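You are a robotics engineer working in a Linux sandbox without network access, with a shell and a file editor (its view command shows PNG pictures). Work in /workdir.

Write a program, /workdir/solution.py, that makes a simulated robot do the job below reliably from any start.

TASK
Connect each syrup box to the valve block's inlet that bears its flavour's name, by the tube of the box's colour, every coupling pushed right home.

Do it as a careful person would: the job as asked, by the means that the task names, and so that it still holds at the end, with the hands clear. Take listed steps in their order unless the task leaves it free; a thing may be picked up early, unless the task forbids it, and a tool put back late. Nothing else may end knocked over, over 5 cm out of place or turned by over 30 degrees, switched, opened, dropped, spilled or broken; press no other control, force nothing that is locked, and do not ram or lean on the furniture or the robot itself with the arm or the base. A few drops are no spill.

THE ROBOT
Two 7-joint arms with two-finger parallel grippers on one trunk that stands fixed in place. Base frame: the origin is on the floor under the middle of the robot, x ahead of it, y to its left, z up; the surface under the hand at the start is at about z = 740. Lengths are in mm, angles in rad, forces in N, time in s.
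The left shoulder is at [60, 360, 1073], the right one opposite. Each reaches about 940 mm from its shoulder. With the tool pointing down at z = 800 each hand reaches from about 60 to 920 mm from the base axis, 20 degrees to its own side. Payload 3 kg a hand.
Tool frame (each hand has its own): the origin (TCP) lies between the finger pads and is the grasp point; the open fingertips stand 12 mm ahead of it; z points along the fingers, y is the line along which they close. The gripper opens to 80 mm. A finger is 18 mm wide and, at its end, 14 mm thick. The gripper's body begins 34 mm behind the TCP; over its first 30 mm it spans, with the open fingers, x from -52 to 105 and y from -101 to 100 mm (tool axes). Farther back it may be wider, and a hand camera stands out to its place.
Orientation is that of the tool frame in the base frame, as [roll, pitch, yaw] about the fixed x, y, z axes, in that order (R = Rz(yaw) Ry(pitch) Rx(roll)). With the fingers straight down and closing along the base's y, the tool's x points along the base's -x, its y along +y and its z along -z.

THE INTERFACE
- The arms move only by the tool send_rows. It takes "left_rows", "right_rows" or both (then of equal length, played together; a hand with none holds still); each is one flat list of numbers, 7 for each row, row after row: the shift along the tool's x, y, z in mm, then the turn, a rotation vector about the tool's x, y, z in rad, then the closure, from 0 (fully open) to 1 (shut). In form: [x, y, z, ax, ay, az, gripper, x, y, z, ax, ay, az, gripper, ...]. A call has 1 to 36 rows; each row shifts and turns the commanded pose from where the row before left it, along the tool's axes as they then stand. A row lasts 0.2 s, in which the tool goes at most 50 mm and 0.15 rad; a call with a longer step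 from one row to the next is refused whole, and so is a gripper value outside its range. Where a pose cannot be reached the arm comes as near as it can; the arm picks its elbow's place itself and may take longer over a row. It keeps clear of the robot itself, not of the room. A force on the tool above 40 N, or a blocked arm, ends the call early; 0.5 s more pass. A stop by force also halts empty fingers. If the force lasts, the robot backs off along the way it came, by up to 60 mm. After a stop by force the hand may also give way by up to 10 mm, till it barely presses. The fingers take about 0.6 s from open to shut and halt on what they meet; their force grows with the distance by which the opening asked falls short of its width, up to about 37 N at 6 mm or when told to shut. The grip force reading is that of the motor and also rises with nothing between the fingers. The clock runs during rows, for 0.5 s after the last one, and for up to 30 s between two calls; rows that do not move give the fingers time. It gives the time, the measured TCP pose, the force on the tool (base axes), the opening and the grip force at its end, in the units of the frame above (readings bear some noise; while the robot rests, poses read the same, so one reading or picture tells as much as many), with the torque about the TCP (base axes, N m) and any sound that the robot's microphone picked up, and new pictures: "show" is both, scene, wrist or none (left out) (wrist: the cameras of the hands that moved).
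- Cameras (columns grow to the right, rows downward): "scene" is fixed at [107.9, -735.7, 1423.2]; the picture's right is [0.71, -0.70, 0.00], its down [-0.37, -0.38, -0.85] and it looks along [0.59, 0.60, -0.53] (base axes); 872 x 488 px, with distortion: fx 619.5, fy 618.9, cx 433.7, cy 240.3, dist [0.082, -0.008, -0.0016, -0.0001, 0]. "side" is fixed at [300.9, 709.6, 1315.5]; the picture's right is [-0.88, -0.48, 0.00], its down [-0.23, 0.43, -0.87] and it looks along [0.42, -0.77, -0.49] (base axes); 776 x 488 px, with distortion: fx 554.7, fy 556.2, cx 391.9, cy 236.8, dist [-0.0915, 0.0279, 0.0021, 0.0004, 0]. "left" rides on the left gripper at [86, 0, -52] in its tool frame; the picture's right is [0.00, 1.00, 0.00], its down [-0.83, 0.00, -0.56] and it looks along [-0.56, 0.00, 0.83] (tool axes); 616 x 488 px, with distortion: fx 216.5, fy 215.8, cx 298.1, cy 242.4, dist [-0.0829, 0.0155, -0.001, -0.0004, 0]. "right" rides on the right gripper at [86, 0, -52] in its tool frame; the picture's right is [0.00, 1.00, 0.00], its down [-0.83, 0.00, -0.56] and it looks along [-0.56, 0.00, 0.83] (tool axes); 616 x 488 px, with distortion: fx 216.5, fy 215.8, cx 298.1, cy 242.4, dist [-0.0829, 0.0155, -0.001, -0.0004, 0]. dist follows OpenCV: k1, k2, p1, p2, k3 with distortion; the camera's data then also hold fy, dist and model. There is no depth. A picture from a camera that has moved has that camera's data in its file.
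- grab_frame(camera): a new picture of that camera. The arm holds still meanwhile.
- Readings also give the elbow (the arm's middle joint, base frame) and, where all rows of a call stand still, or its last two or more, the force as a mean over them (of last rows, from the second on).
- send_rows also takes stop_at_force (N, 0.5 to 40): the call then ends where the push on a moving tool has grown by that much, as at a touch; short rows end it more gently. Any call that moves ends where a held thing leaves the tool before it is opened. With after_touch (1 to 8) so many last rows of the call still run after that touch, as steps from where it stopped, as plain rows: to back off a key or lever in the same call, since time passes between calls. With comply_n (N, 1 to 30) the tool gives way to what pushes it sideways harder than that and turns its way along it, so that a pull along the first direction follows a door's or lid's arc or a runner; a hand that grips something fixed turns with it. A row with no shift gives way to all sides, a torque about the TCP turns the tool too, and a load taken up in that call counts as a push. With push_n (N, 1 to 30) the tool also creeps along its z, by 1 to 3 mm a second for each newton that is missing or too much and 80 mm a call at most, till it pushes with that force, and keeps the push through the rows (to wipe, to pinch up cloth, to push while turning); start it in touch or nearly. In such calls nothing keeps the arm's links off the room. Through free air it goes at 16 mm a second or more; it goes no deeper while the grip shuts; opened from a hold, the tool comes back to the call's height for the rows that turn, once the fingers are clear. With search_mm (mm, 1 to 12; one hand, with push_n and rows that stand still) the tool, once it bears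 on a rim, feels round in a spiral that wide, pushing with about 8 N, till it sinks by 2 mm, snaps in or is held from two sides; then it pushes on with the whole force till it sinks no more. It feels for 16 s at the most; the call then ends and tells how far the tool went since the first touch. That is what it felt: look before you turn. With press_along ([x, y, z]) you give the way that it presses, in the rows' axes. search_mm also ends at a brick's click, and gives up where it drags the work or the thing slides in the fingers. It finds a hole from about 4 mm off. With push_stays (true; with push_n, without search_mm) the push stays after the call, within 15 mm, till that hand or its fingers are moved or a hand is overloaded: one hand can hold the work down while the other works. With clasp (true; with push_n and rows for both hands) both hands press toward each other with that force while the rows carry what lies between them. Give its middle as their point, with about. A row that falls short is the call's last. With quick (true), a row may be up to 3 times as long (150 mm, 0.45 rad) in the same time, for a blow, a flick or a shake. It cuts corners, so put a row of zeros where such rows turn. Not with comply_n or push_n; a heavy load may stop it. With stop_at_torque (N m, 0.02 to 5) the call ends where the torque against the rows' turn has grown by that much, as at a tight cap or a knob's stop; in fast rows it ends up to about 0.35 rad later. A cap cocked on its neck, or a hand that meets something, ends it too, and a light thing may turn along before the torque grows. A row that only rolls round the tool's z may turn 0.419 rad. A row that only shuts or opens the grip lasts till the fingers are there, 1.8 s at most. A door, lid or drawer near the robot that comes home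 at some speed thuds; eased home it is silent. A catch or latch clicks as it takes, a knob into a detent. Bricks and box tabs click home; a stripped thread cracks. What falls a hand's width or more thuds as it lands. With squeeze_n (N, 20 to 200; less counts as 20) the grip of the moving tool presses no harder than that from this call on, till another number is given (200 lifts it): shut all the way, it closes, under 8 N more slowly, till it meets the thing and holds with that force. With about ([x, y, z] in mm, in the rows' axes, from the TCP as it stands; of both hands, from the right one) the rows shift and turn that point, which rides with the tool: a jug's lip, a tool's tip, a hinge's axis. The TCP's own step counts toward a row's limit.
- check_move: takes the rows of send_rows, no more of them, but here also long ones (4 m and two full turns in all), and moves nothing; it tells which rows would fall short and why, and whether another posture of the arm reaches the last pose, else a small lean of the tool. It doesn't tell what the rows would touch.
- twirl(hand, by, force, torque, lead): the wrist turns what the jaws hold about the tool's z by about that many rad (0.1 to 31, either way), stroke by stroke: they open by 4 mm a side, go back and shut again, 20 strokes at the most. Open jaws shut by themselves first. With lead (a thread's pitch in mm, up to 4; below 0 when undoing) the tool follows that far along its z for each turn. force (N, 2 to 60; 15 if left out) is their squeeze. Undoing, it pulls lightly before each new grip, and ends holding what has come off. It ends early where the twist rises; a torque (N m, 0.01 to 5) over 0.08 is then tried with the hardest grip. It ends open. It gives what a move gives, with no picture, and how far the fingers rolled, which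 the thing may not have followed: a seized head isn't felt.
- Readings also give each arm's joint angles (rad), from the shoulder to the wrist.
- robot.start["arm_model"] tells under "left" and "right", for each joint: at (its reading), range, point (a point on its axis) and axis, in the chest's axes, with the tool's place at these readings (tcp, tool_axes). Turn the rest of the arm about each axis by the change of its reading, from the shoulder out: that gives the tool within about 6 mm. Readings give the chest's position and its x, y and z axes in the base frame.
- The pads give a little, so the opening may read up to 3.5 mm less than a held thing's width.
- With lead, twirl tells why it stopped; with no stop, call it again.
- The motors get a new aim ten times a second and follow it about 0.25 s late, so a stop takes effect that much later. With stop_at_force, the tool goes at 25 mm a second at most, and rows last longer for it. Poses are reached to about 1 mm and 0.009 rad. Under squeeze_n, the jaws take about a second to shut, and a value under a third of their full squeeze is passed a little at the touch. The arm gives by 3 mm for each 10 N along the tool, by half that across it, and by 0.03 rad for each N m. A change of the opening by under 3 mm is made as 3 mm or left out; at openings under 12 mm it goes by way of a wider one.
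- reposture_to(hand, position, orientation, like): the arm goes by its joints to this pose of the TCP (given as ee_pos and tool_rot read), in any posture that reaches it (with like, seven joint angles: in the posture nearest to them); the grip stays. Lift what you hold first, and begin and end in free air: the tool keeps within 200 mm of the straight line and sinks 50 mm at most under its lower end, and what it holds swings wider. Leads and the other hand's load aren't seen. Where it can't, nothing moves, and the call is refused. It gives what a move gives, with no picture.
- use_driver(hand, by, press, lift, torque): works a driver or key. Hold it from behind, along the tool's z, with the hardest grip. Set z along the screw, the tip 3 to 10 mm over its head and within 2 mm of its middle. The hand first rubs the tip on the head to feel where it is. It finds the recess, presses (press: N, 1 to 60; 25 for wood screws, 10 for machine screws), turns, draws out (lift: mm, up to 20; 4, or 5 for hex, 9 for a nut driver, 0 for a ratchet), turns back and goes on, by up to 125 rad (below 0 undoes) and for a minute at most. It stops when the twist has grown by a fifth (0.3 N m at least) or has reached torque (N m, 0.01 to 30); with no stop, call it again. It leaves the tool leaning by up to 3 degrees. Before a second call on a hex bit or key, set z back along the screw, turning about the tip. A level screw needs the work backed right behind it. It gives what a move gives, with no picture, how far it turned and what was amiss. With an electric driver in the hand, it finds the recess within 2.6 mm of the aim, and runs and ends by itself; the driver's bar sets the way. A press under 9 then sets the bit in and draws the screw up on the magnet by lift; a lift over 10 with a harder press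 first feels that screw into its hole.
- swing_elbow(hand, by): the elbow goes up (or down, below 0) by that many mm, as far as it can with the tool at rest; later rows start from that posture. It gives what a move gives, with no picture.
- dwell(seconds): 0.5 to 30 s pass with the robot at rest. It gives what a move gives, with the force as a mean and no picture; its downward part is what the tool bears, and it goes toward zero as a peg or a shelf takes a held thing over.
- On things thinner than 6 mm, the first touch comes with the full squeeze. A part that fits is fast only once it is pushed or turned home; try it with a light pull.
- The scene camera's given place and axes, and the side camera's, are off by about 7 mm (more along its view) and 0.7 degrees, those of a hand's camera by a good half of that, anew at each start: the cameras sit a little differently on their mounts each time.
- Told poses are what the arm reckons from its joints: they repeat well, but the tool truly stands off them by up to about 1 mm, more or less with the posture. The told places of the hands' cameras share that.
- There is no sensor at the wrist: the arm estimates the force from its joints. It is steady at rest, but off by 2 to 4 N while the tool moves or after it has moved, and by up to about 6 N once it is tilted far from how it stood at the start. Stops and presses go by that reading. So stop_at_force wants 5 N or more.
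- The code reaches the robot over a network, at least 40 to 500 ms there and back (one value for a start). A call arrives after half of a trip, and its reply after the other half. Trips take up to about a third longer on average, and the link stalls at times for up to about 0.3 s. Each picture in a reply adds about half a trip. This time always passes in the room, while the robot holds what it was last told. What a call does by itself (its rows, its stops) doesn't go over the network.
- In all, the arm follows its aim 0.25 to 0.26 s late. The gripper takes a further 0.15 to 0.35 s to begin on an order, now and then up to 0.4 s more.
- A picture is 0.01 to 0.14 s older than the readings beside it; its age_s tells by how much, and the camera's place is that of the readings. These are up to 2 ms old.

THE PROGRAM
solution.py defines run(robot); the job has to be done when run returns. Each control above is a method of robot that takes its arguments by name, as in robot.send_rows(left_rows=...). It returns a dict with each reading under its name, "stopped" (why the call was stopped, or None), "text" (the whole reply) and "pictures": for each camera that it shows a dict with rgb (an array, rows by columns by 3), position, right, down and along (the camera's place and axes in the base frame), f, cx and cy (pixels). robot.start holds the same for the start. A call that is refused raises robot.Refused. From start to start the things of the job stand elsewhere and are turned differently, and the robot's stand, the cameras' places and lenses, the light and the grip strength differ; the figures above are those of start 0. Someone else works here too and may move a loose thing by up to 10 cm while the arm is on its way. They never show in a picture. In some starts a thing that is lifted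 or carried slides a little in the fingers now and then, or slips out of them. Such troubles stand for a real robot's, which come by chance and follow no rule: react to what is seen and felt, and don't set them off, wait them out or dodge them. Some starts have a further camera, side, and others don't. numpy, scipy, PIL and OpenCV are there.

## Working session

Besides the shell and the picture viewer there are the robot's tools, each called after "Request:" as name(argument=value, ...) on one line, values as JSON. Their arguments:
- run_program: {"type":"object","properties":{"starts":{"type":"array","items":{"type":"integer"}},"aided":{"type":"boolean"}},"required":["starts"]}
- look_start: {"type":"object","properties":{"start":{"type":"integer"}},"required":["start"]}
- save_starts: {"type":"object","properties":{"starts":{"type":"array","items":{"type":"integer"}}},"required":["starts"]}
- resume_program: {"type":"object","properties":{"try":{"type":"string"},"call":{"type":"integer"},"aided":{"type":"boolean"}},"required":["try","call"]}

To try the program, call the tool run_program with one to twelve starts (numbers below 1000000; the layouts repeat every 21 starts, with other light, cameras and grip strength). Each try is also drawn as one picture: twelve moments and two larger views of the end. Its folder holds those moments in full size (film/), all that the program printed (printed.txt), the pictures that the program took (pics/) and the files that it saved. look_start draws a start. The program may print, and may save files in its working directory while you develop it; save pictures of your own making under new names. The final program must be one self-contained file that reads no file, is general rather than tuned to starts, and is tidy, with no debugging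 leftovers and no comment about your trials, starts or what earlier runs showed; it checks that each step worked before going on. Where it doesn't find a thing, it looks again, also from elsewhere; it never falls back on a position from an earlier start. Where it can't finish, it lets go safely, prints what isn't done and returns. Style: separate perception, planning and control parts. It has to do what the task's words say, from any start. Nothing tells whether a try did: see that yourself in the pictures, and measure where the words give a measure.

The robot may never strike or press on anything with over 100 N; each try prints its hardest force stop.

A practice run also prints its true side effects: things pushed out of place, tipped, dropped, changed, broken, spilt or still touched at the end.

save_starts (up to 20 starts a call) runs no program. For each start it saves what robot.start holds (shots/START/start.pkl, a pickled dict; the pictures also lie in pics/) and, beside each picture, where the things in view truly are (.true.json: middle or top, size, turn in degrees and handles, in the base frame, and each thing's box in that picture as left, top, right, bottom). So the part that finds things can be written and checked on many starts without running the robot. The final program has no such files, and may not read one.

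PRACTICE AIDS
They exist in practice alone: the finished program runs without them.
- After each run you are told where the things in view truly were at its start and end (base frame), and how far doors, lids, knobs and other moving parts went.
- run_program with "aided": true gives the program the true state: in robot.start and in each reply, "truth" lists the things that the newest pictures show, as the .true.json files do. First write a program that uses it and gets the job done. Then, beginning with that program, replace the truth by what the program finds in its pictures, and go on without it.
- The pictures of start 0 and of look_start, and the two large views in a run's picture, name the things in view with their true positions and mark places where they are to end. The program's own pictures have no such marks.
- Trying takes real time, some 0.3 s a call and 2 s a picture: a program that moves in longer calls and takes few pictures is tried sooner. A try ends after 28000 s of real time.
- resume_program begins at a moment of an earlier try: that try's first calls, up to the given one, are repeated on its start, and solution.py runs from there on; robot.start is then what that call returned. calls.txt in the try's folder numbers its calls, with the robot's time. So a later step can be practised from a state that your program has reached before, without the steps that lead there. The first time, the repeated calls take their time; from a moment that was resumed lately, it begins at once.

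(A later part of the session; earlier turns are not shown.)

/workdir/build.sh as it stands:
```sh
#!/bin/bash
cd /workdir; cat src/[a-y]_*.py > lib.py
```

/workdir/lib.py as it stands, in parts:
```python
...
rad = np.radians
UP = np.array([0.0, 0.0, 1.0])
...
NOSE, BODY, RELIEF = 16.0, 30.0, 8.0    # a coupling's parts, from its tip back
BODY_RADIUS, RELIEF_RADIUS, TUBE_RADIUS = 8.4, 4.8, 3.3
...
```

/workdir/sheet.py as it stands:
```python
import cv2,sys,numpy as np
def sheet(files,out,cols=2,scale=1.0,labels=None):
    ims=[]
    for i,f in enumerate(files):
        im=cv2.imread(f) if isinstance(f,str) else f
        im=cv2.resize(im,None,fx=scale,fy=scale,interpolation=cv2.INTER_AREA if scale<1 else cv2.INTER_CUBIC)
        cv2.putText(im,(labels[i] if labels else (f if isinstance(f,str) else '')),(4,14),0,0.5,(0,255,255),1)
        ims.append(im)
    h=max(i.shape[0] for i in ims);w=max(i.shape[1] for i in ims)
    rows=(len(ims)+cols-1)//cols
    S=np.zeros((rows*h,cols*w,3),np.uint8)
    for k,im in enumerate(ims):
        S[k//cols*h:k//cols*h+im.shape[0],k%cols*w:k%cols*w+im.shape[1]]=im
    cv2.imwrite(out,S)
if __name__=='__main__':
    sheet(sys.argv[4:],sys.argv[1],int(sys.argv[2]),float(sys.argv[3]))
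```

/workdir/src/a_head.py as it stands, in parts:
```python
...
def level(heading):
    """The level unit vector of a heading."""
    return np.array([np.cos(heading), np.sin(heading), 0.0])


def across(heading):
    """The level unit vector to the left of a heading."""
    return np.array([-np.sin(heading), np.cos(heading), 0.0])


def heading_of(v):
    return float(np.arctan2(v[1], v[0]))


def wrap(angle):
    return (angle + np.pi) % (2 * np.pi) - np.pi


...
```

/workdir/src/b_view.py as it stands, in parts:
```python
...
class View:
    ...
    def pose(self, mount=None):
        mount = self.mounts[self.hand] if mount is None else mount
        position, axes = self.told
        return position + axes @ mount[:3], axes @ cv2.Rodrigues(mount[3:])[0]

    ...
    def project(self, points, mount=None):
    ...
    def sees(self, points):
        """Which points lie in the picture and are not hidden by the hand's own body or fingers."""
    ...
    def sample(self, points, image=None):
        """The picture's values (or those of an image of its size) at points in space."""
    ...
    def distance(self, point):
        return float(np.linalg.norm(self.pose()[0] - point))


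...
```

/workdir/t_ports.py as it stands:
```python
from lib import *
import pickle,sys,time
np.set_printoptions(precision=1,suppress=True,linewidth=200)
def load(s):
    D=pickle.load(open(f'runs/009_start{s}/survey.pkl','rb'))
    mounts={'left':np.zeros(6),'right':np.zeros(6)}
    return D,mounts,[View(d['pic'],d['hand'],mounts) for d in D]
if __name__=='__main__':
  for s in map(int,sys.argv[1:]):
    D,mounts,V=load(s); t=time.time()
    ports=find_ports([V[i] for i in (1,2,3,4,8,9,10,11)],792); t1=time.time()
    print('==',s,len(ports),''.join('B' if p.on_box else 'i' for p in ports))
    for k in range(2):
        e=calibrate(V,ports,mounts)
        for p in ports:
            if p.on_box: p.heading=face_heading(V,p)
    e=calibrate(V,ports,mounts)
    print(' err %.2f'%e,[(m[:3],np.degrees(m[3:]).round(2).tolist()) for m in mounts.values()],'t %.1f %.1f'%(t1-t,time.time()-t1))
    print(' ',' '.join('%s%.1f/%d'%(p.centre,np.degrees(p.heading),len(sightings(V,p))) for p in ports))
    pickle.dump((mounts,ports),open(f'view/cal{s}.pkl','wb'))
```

View /workdir/view/a.jpg

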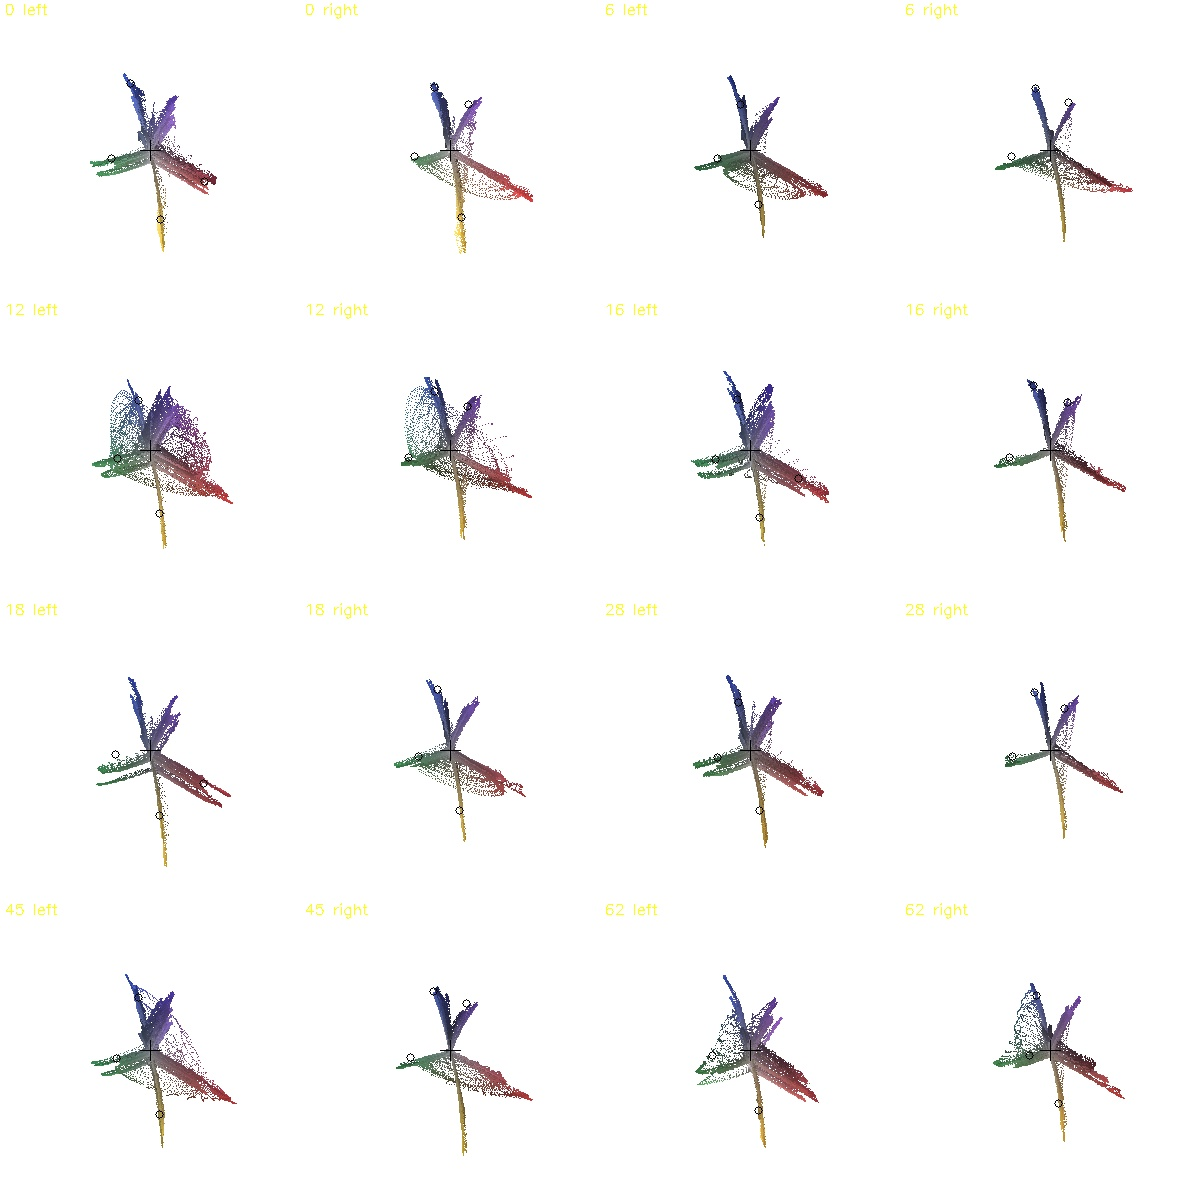

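```bash
cd /workdir && cat > src/e_tubes.py <<'EOF'

# ---------------------------------------------------------------------------------------------
# Perception: tubes and couplings
# ---------------------------------------------------------------------------------------------

@dataclass(eq=False)
class Coupling:
    colour: int                 # the index of the box whose colour it has
    centre: np.ndarray          # the middle of its body
    heading: float              # the way its nose points
    pitch: float = 0.0
    misfit: float = 0.0

    @property
    def axis(self):
        return np.cos(self.pitch) * level(self.heading) + np.sin(self.pitch) * UP

    def at(self, ahead):
        """Points on the axis, so far ahead of the body's middle."""
        return self.centre + np.multiply.outer(ahead, self.axis)


def chroma(rgb):
    """Colour without brightness, as a complex number whose angle is the hue."""
    red, green, blue = np.moveaxis(np.log(rgb + 12.0), -1, 0)
    return (red - green) / np.sqrt(2) + 1j * (red + green - 2 * blue) / np.sqrt(6)


def tint(view, palette, table_z):
    """Gives the view a channel for each colour: how fully a pixel has it, against its surroundings."""
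    colour = chroma(cv2.GaussianBlur(view.rgb, (0, 0), 0.7))
    window = int(50 * view.focal[0] / max(view.pose()[0][2] - table_z, 110.0)) | 1
    ground = [cv2.medianBlur(np.clip(part * 100 + 128.5, 0, 255).astype(np.uint8), window) / 100 - 1.28
              for part in (colour.real, colour.imag)]
    share = (colour - ground[0] - 1j * ground[1])[..., None] / palette
    off_hue = np.abs(np.angle(share))
    own = (off_hue == off_hue.min(-1, keepdims=True)) & (off_hue < 0.7)
    view.tints = [np.ascontiguousarray(channel, np.float32)
                  for channel in np.moveaxis(np.clip((share.real - 0.2) / 0.55, 0, 1) * own, -1, 0)]
    return view


def agreed_tint(views, points, colour):
    """How fully all views that see the points show a colour there; 0 where fewer than two see them."""
    seen = np.array([view.sees(points) for view in views])
    values = np.array([view.sample(points, view.tints[colour]) for view in views])
    return np.where(seen, values, 1.0).min(0) * (seen.sum(0) > 1)


def coupling_kernel(heading, reach=42):
    """Weights, seen from above, that answer 1 to a coupling's body with its tube behind it."""
    x, y = np.meshgrid(*[np.arange(-reach, reach + 1.0, 1.5)] * 2, indexing="ij")
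    ahead = x * np.cos(heading) + y * np.sin(heading)
    aside = np.abs(y * np.cos(heading) - x * np.sin(heading))
    zones = ((0.85, (np.abs(ahead) < 12.5) & (aside > 3) & (aside < 7)),
             (0.15, (ahead < -17) & (ahead > -38) & (aside < 2.5)),
             (-0.3, (ahead > 21) & (ahead < 38) & (aside < 4)),
             (-0.8, (np.abs(ahead) < 22) & (aside > 12) & (aside < 16)))
    return sum(weight * zone / zone.sum() for weight, zone in zones).astype(np.float32)


def spot_couplings(views, colour, xs, ys, z, clear):
    """Rough couplings of a colour at a height, the likeliest first."""
    grid = np.stack([*np.meshgrid(xs, ys, indexing="ij"), np.full((len(xs), len(ys)), z)], -1)
    seen = np.array([view.sees(grid) for view in views])
    values = np.array([view.sample(grid, view.tints[colour]) for view in views])
    plan = ((values * seen).sum(0) / np.maximum(seen.sum(0), 2) * clear(grid)).astype(np.float32)
    headings = rad(np.arange(-180, 180, 15))
    answers = np.array([cv2.filter2D(plan, -1, coupling_kernel(heading), borderType=cv2.BORDER_CONSTANT)
                        for heading in headings])
    best = answers.max(0)
    peaks = np.argwhere((best == ndimage.maximum_filter(best, 25)) & (best > 0.36))
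    peaks = sorted(peaks, key=lambda peak: -best[tuple(peak)])[:4]
    return [Coupling(colour, grid[i, j], headings[answers[:, i, j].argmax()]) for i, j in peaks]


def outline_distance(view, coupling, pixels):
    """How far pixels lie outside a coupling's coloured parts as the view would show them."""
    axis, side = coupling.axis, across(coupling.heading)
    angles = np.arange(16) * np.pi / 8
    spokes = np.cos(angles)[:, None] * side + np.sin(angles)[:, None] * np.cross(axis, side)
    ends = view.project(coupling.at(np.array([-10.0, 10.0])))
    turns = heading_of(ends[1] - ends[0]) + angles
    normals = np.array([np.cos(turns), np.sin(turns)])
    along, nearest = pixels @ normals, np.inf
    for back, front, radius in ((-BODY / 2, BODY / 2, BODY_RADIUS), (-BODY / 2 - RELIEF, 0, RELIEF_RADIUS),
                                (-BODY / 2 - RELIEF - 25, 0, TUBE_RADIUS)):
        rims = coupling.at(np.array([back, front]))[:, None] + radius * spokes
        nearest = np.minimum(nearest, (along - (view.project(rims).reshape(-1, 2) @ normals).max(0)).max(1))
    return nearest


def coupling_patch(view, coupling):
    """The pixels round a coupling that nothing else covers, and how fully they have its colour."""
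    scale = view.focal[0] / view.distance(coupling.centre)
    middle, reach = view.project(coupling.at(-4.0)), int(40 * scale)
    height, width = view.rgb.shape[:2]
    u, v = np.meshgrid(*[np.arange(max(int(m) - reach, 0), min(int(m) + reach, size))
                         for m, size in zip(middle, (width, height))])
    pixels = np.column_stack([u.ravel(), v.ravel()])
    ends = view.project(coupling.at(np.array([-28.0, 0.0])))
    pixels = pixels[(outline_distance(view, coupling, pixels) < 3 + 4 * scale)
                    & ((pixels - ends[0]) @ (ends[1] - ends[0]) > 0)]
    tints = np.array([channel[pixels[:, 1], pixels[:, 0]] for channel in view.tints])
    free = np.delete(tints, coupling.colour, 0).max(0) < 0.3
    return pixels[free].astype(float), tints[coupling.colour][free]


def fit_coupling(views, guess):
    """The pose in which a coupling's outline fits all views; None if there is none."""
    coupling = guess
    for _ in range(3):
        corners = coupling.at(np.array([-28.0, 0.0, 20.0]))[:, None] + np.outer([-10, 10], across(coupling.heading))
        patches = [(view, *coupling_patch(view, coupling)) for view in views if view.sees(corners).all()]
        patches = [patch for patch in patches if len(patch[1]) > 100]
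        if len(patches) < 2:
            return None

        def misses(x):
            trial = Coupling(guess.colour, x[:3], x[3], x[4])
            parts = [0.5 - 0.5 * np.tanh((outline_distance(view, trial, pixels) - x[5]) / 1.3) - values
                     for view, pixels, values in patches]
            return np.concatenate(parts + [[x[4] / 0.15, x[5] / 1.0]])

        start = np.array([*coupling.centre, coupling.heading, coupling.pitch, 0.0])
        fit = least_squares(misses, start, x_scale=[1, 1, 1, 0.05, 0.05, 0.5], max_nfev=12, xtol=1e-5, ftol=1e-4)
        moved = np.linalg.norm(fit.x[:3] - coupling.centre)
        coupling = Coupling(guess.colour, fit.x[:3], wrap(fit.x[3]), fit.x[4], float(np.sqrt(np.mean(fit.fun ** 2))))
        if moved < 1.0:
            break
    return coupling
EOF
./build.sh; cat > t_tubes.py <<'EOF'
import sys,pickle,time
from t_ports import *
PAL=np.array([0.55+0.3j,0.1+0.6j,-0.35+0.08j,-0.15-0.55j,0.16-0.43j]); NAMES=['red','yellow','green','blue','purple']
for s in map(int,sys.argv[1:]):
    D,mounts,V=load(s)
    m,ports=pickle.load(open(f'view/cal{s}.pkl','rb')); mounts.update(m)
    T={}
    for d in D:
        for t in d['truth']:
            if 'coupling' in t['name']: T[tuple(t['centre'])]=t['name']
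    tz=np.mean([p.centre[2] for p in ports])-52
    t0=time.time()
    for v in V: tint(v,PAL,tz)
    print('==',s,'tz %.1f'%tz,'t %.1f'%(time.time()-t0))
    for idx in ((0,6,1,2),(7,13,8,9)):
        vs=[V[i] for i in idx]; y=vs[0].pose()[0][1]
        for c in range(5):
            for g in spot_couplings(vs,c,np.arange(500,830,1.5),np.arange(y-330,y+330,1.5),tz+8,lambda G:G[...,0]<800):
                f=fit_coupling(vs,g)
                if f is None: print('  ',NAMES[c],'nofit',g.centre); continue
                q=f.at(4.0); k=min((k for k in T if T[k].startswith(NAMES[c])),key=lambda k:np.linalg.norm(q-k))
                print('  ',NAMES[c],q,'h %.0f p %.1f mis %.2f'%(np.degrees(f.heading),np.degrees(f.pitch),f.misfit),'err',q-k)
    print('t %.1f'%(time.time()-t0))
EOF
python3 t_tubes.py 0 6 12
```

```text
== 0 tz 740.8 t 0.9
   red [718.6 283.2 748.4] h 89 p -2.1 mis 0.11 err [0.6 2.2 0.4]
   red [735.4 -62.2 743.7] h -85 p 9.1 mis 0.28 err [-33.6 200.8  -4.3]
   red [719.7 151.5 734.7] h 95 p -17.1 mis 0.32 err [   1.7 -129.5  -13.3]
   red [728.4 -29.1 746.2] h -81 p 15.7 mis 0.32 err [-40.6 233.9  -1.8]
   yellow [610.1  52.8 753.7] h 90 p 19.9 mis 0.19 err [0.1 0.8 5.7]
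   yellow [ 617.4 -110.4  742.3] h -92 p 7.0 mis 0.32 err [   7.4 -162.4   -5.7]
   yellow [618.8 -61.2 745.2] h -74 p 22.4 mis 0.35 err [   8.8 -113.2   -2.8]
   yellow [611.1 -13.6 725. ] h 94 p -25.7 mis 0.34 err [  1.1 -65.6 -23. ]
   green [748.2 167.4 750.7] h 99 p 6.8 mis 0.14 err [-0.8  0.4  2.7]
   green [768.  10. 740.] h 90 p -17.3 mis 0.30 err [  19. -157.   -8.]
   green [ 771.6 -116.1  745.1] h -92 p 7.4 mis 0.27 err [-22.4 262.9  -2.9]
   green [755.8  37.3 747.4] h -91 p 11.9 mis 0.31 err [   6.8 -129.7   -0.6]
   blue [701.3 161.3 749. ] h 87 p 1.5 mis 0.16 err [-0.7  1.3  1. ]
   blue [696.7  -8.1 746. ] h -88 p 15.9 mis 0.29 err [  -5.3 -168.1   -2. ]
   blue [693.1 -89.6 744.5] h -95 p 6.3 mis 0.28 err [  -8.9 -249.6   -3.5]
   blue [ 689.2 -117.1  745.5] h -101 p 9.6 mis 0.29 err [-21.8 269.9  -2.5]
   purple [635.6 279.2 748.6] h 92 p -4.5 mis 0.14 err [0.6 3.2 0.6]
   purple [ 656.5 -111.6  744.4] h -95 p 16.4 mis 0.30 err [ 13.5 159.4  -3.6]
   purple [649.4 -27.4 737.7] h 90 p -25.4 mis 0.32 err [  6.4 243.6 -10.3]
   purple [654.2 -72.1 747.8] h -79 p 23.7 mis 0.32 err [ 11.2 198.9  -0.2]
   red [ 768.3 -261.5  748.7] h -75 p -0.5 mis 0.11 err [-0.7  1.5  0.7]
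   red [725.7 -19.7 745. ] h -78 p -0.4 mis 0.27 err [-43.3 243.3  -3. ]
   red [734.7 -53.6 743.2] h -75 p -6.6 mis 0.28 err [-34.3 209.4  -4.8]
   red [ 739.8 -146.9  743.9] h -79 p -5.8 mis 0.30 err [-29.2 116.1  -4.1]
   yellow [ 711.5 -484.4  748.6] h -79 p -3.8 mis 0.10 err [ 0.5 -0.4  0.6]
   yellow [609.2  54.3 748.4] h 91 p -3.7 mis 0.09 err [-0.8  2.3  0.4]
   yellow [ 692.2 -374.   746.6] h -87 p 5.5 mis 0.35 err [-18.8 110.   -1.4]
   yellow [ 697. -410.  747.] h -81 p 6.0 mis 0.35 err [-14.  74.  -1.]
   green [ 794.6 -378.2  747.9] h -84 p -0.5 mis 0.11 err [ 0.6  0.8 -0.1]
   green [ 789.1 -290.9  745.1] h 86 p -8.6 mis 0.29 err [-4.9 88.1 -2.9]
   green [770.2 -19.5 744.5] h -77 p -4.7 mis 0.27 err [  21.2 -186.5   -3.5]
   green [771.8 -94.9 743. ] h -89 p -10.8 mis 0.29 err [  22.8 -261.9   -5. ]
   blue [ 711.  -386.5  749.4] h -85 p -1.5 mis 0.10 err [0.  0.5 1.4]
   blue [ 695.  -162.8  743. ] h -78 p -6.5 mis 0.32 err [-16.  224.2  -5. ]
   blue [ 696.6 -188.5  743.1] h -83 p -5.3 mis 0.33 err [-14.4 198.5  -4.9]
   blue [693.9 -95.1 740.2] h -87 p -17.6 mis 0.33 err [  -8.1 -255.1   -7.8]
   purple [ 643.8 -268.   746.9] h -93 p -12.2 mis 0.29 err [ 0.8  3.  -1.1]
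   purple [655.2  54.9 738.7] h 81 p 11.7 mis 0.30 err [  20.2 -221.1   -9.3]
   purple [ 653.2 -177.2  723.6] h -96 p -32.2 mis 0.32 err [ 10.2  93.8 -24.4]
   purple [648.1 -29.5 744.3] h 97 p 10.1 mis 0.30 err [  5.1 241.5  -3.7]
t 20.3
== 6 tz 740.3 t 1.2
   red [755.8 415.7 747.9] h 83 p -2.5 mis 0.09 err [ 0.8  0.7 -0.1]
   red [ 733.  -132.2  749.3] h -91 p -2.7 mis 0.11 err [1.  0.8 1.3]
   red [753.1 337.4 740.5] h 67 p -15.9 mis 0.34 err [ -1.9 -77.6  -7.5]
   red [747.9  38.  744.8] h 72 p -3.3 mis 0.24 err [ 15.9 171.   -3.2]
   yellow [623.9 308.5 748. ] h 72 p -3.1 mis 0.09 err [-0.1  0.5  0. ]
   yellow [591.5 195.8 737.9] h -97 p -10.9 mis 0.32 err [ -32.5 -112.2  -10.1]
   yellow [571.5  47.2 740.6] h -99 p -21.9 mis 0.39 err [ -52.5 -260.8   -7.4]
   yellow [575.4 101.8 741.3] h -80 p 0.4 mis 0.32 err [ -48.6 -206.2   -6.7]
   green [776.5 293.2 749.6] h 80 p -0.9 mis 0.10 err [0.5 1.2 1.6]
   green [757.4 156.5 744.6] h 95 p -6.7 mis 0.30 err [ -18.6 -135.5   -3.4]
   green [763.5 200.1 743.6] h 73 p -7.4 mis 0.31 err [-12.5 -91.9  -4.4]
   green [752.6  45.  742.1] h -108 p -2.6 mis 0.25 err [ -23.4 -247.    -5.9]
   blue [701.  206.1 748.3] h 83 p -4.1 mis 0.11 err [0.  0.1 0.3]
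   blue [696.  144.4 746.2] h 80 p -3.4 mis 0.32 err [ -5.  -61.6  -1.8]
   blue [ 672.3 -102.4  747.5] h -91 p 10.7 mis 0.27 err [ 16.3 237.6  -0.5]
   blue [691.1  39.8 747.6] h -89 p 9.9 mis 0.32 err [  -9.9 -166.2   -0.4]
   purple [680.3 398.9 748.6] h 81 p -4.5 mis 0.13 err [0.3 1.9 0.6]
   purple nofit [530.  -97.3 748.3]
   purple [586.8   4.2 752.4] h -116 p 10.1 mis 0.34 err [ 66.8 125.2  20.4]
   purple [608.7  71.2 741.3] h 78 p -25.9 mis 0.36 err [ 88.7 192.2   9.3]
   red [ 731.5 -130.2  751. ] h -103 p 14.3 mis 0.16 err [-0.5  2.8  3. ]
   red [749.4  39.9 743.3] h 75 p -0.1 mis 0.28 err [ 17.4 172.9  -4.7]
   red [748.4  58.6 742.6] h 86 p 9.6 mis 0.30 err [ 16.4 191.6  -5.4]
   red [738.6 -24.9 743.1] h 97 p 4.6 mis 0.33 err [  6.6 108.1  -4.9]
   yellow [ 648.4 -221.   749.3] h -74 p 6.7 mis 0.18 err [-0.6  1.   1.3]
   yellow [571.6  49.1 741.3] h 95 p 8.1 mis 0.34 err [ -52.4 -258.9   -6.7]
   yellow [576.4  16.6 748.6] h -79 p -6.8 mis 0.34 err [-72.6 238.6   0.6]
   yellow [ 617.  -129.8  738.7] h -75 p -18.5 mis 0.36 err [-32.   92.2  -9.3]
   green [ 743.3 -253.4  748.3] h -91 p -0.3 mis 0.13 err [0.3 1.6 0.3]
   green [757.8  54.5 744.4] h 80 p 11.6 mis 0.29 err [ -18.2 -237.5   -3.6]
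   green [748.7 -84.5 734.3] h -97 p -14.4 mis 0.27 err [  5.7 170.5 -13.7]
   green [ 746.6 -155.9  743.8] h 97 p 0.6 mis 0.26 err [ 3.6 99.1 -4.2]
   blue [ 657.2 -340.3  749.3] h -94 p -0.4 mis 0.12 err [ 1.2 -0.3  1.3]
   blue [ 671.8 -207.7  720.3] h -98 p -26.4 mis 0.37 err [ 15.8 132.3 -27.7]
   blue [687.9 -14.2 738. ] h 81 p 11.4 mis 0.30 err [ -13.1 -220.2  -10. ]
   blue [690.8  56.  744.2] h 99 p 11.0 mis 0.27 err [ -10.2 -150.    -3.8]
   purple [ 520.2 -121.4  733.6] h -118 p -13.6 mis 0.10 err [ 0.2 -0.4  1.6]
   purple [604.8  46.2 749.2] h 68 p 8.8 mis 0.33 err [ 84.8 167.2  17.2]
   purple [583.7   3.2 742.8] h -123 p -14.1 mis 0.37 err [ 63.7 124.2  10.8]
   purple [555.4 -54.2 745.9] h -122 p -12.8 mis 0.32 err [35.4 66.8 13.9]
t 18.1
== 12 tz 741.0 t 0.8
   red [724.4 362.  747.5] h 80 p -3.6 mis 0.09 err [ 2.4  3.  -0.5]
   red [740.1 -71.6 751.3] h -75 p 8.1 mis 0.30 err [-24.9 108.4   2.3]
   red [727.1  -1.5 747.3] h 86 p -21.9 mis 0.33 err [-37.9 178.5  -1.7]
   red [ 746.  -122.6  764.7] h -83 p 10.1 mis 0.26 err [-19.   57.4  15.7]
   yellow [586.3 172.3 747.9] h 103 p -5.6 mis 0.09 err [ 0.3  1.3 -0.1]
   yellow [600.4  93.2 739.6] h -82 p -3.8 mis 0.38 err [ 14.4 -77.8  -8.4]
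   yellow [619.9 -17.  747. ] h -77 p 17.0 mis 0.34 err [  33.9 -188.    -1. ]
   yellow [627.1 -59.3 748.7] h -79 p 20.8 mis 0.34 err [  41.1 -230.3    0.7]
   green [778.7 169.8 751. ] h 78 p -4.0 mis 0.11 err [1.7 0.8 2. ]
   green [763.6 101.6 749. ] h 80 p -2.2 mis 0.29 err [-13.4 -67.4  -0. ]
   green [753.3 -36.6 745.7] h 92 p 4.8 mis 0.22 err [ -23.7 -205.6   -3.3]
   blue [756.3 265.  748.3] h 90 p -2.4 mis 0.10 err [1.3 2.  0.3]
   blue [745.8 -44.4 750.3] h -92 p -5.3 mis 0.25 err [ 30.8 238.6   2.3]
   blue [755.5  39.2 747.7] h 83 p -8.4 mis 0.24 err [   0.5 -223.8   -0.3]
   blue [759.5  98.1 748.8] h -84 p 7.8 mis 0.25 err [   4.5 -164.9    0.8]
   purple [699.6 286.4 748.7] h 87 p -3.9 mis 0.15 err [1.6 2.4 0.7]
   purple [690.   72.1 748.4] h -99 p 2.2 mis 0.34 err [  -8.  -211.9    0.4]
   purple [696.8 158.5 746.3] h -87 p -4.2 mis 0.26 err [  -1.2 -125.5   -1.7]
   purple [679.4 -23.5 751.6] h 75 p -8.0 mis 0.28 err [ 49.4 234.5   2.6]
   red [ 764.9 -178.9  751. ] h -74 p -4.7 mis 0.13 err [-0.1  1.1  2. ]
   red [728.4 -27.4 749.9] h 102 p 0.6 mis 0.31 err [-36.6 152.6   0.9]
   red [709.1  54.8 746.4] h 115 p 1.6 mis 0.27 err [-55.9 234.8  -2.6]
   red [ 747.1 -105.3  748. ] h -73 p -6.1 mis 0.31 err [-17.9  74.7  -1. ]
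   yellow [ 655.3 -372.5  747.2] h -90 p 5.7 mis 0.13 err [ 1.3 -0.5 -0.8]
   yellow [ 633.8 -104.8  743. ] h -79 p -15.9 mis 0.34 err [-20.2 267.2  -5. ]
   yellow [622.6 -28.2 743.6] h -78 p -26.4 mis 0.32 err [  36.6 -199.2   -4.4]
   yellow [629.9 -73.9 742.7] h -77 p -14.7 mis 0.34 err [  43.9 -244.9   -5.3]
   green [ 752.1 -378.   747.5] h -86 p -3.6 mis 0.10 err [ 2.1 -1.  -0.5]
   green [ 750.9 -125.7  746.6] h 91 p 2.7 mis 0.32 err [  0.9 251.3  -1.4]
   green [755.  -58.9 743.6] h -91 p -11.0 mis 0.29 err [ -22.  -227.9   -5.4]
   green [ 754.8 -289.3  742. ] h -73 p -10.8 mis 0.32 err [ 4.8 87.7 -6. ]
   blue [ 717.2 -281.7  747.7] h -94 p -5.3 mis 0.11 err [ 2.2  1.3 -0.3]
   blue [758.8  50.  743.9] h 87 p 4.0 mis 0.22 err [   3.8 -213.    -4.1]
   blue [744.5 -40.3 751.9] h -91 p -9.7 mis 0.28 err [ 29.5 242.7   3.9]
   blue [738.8 -96.1 747.7] h 85 p 10.2 mis 0.26 err [ 23.8 186.9  -0.3]
   purple [ 631.7 -258.   750.6] h -104 p -2.7 mis 0.11 err [1.7 0.  1.6]
   purple [688.3  42.2 746.8] h 87 p 13.7 mis 0.29 err [  -9.7 -241.8   -1.2]
   purple [684.6  12.9 750.1] h 84 p 12.9 mis 0.29 err [ -13.4 -271.1    2.1]
   purple [ 658.  -143.2  738.2] h 81 p 4.8 mis 0.39 err [ 28.  114.8 -10.8]
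t 18.4
```

```bash
cd /workdir && cat > t_v.py <<'EOF'
import sys,pickle,time
from t_ports import *
from sheet import sheet
PAL=np.array([0.55+0.3j,0.1+0.6j,-0.35+0.08j,-0.15-0.55j,0.16-0.43j])
COL=np.array([[0,0,255],[0,255,255],[0,255,0],[255,100,0],[255,0,200]],np.float32)
def show(v): return np.clip(np.stack(v.tints,-1)@COL,0,255).astype(np.uint8)
if __name__=='__main__':
  ims=[]
  for s,i in ((0,7),(12,0),(6,0)):
    D,mounts,V=load(s)
    v=tint(V[i],PAL,740)
    ims+=[v.rgb[:,:,::-1].astype(np.uint8)[:380].copy(),show(v)[:380].copy()]
  sheet(ims,'view/a.jpg',2,1)
EOF
python3 t_v.py
```

```text
(no output)
```

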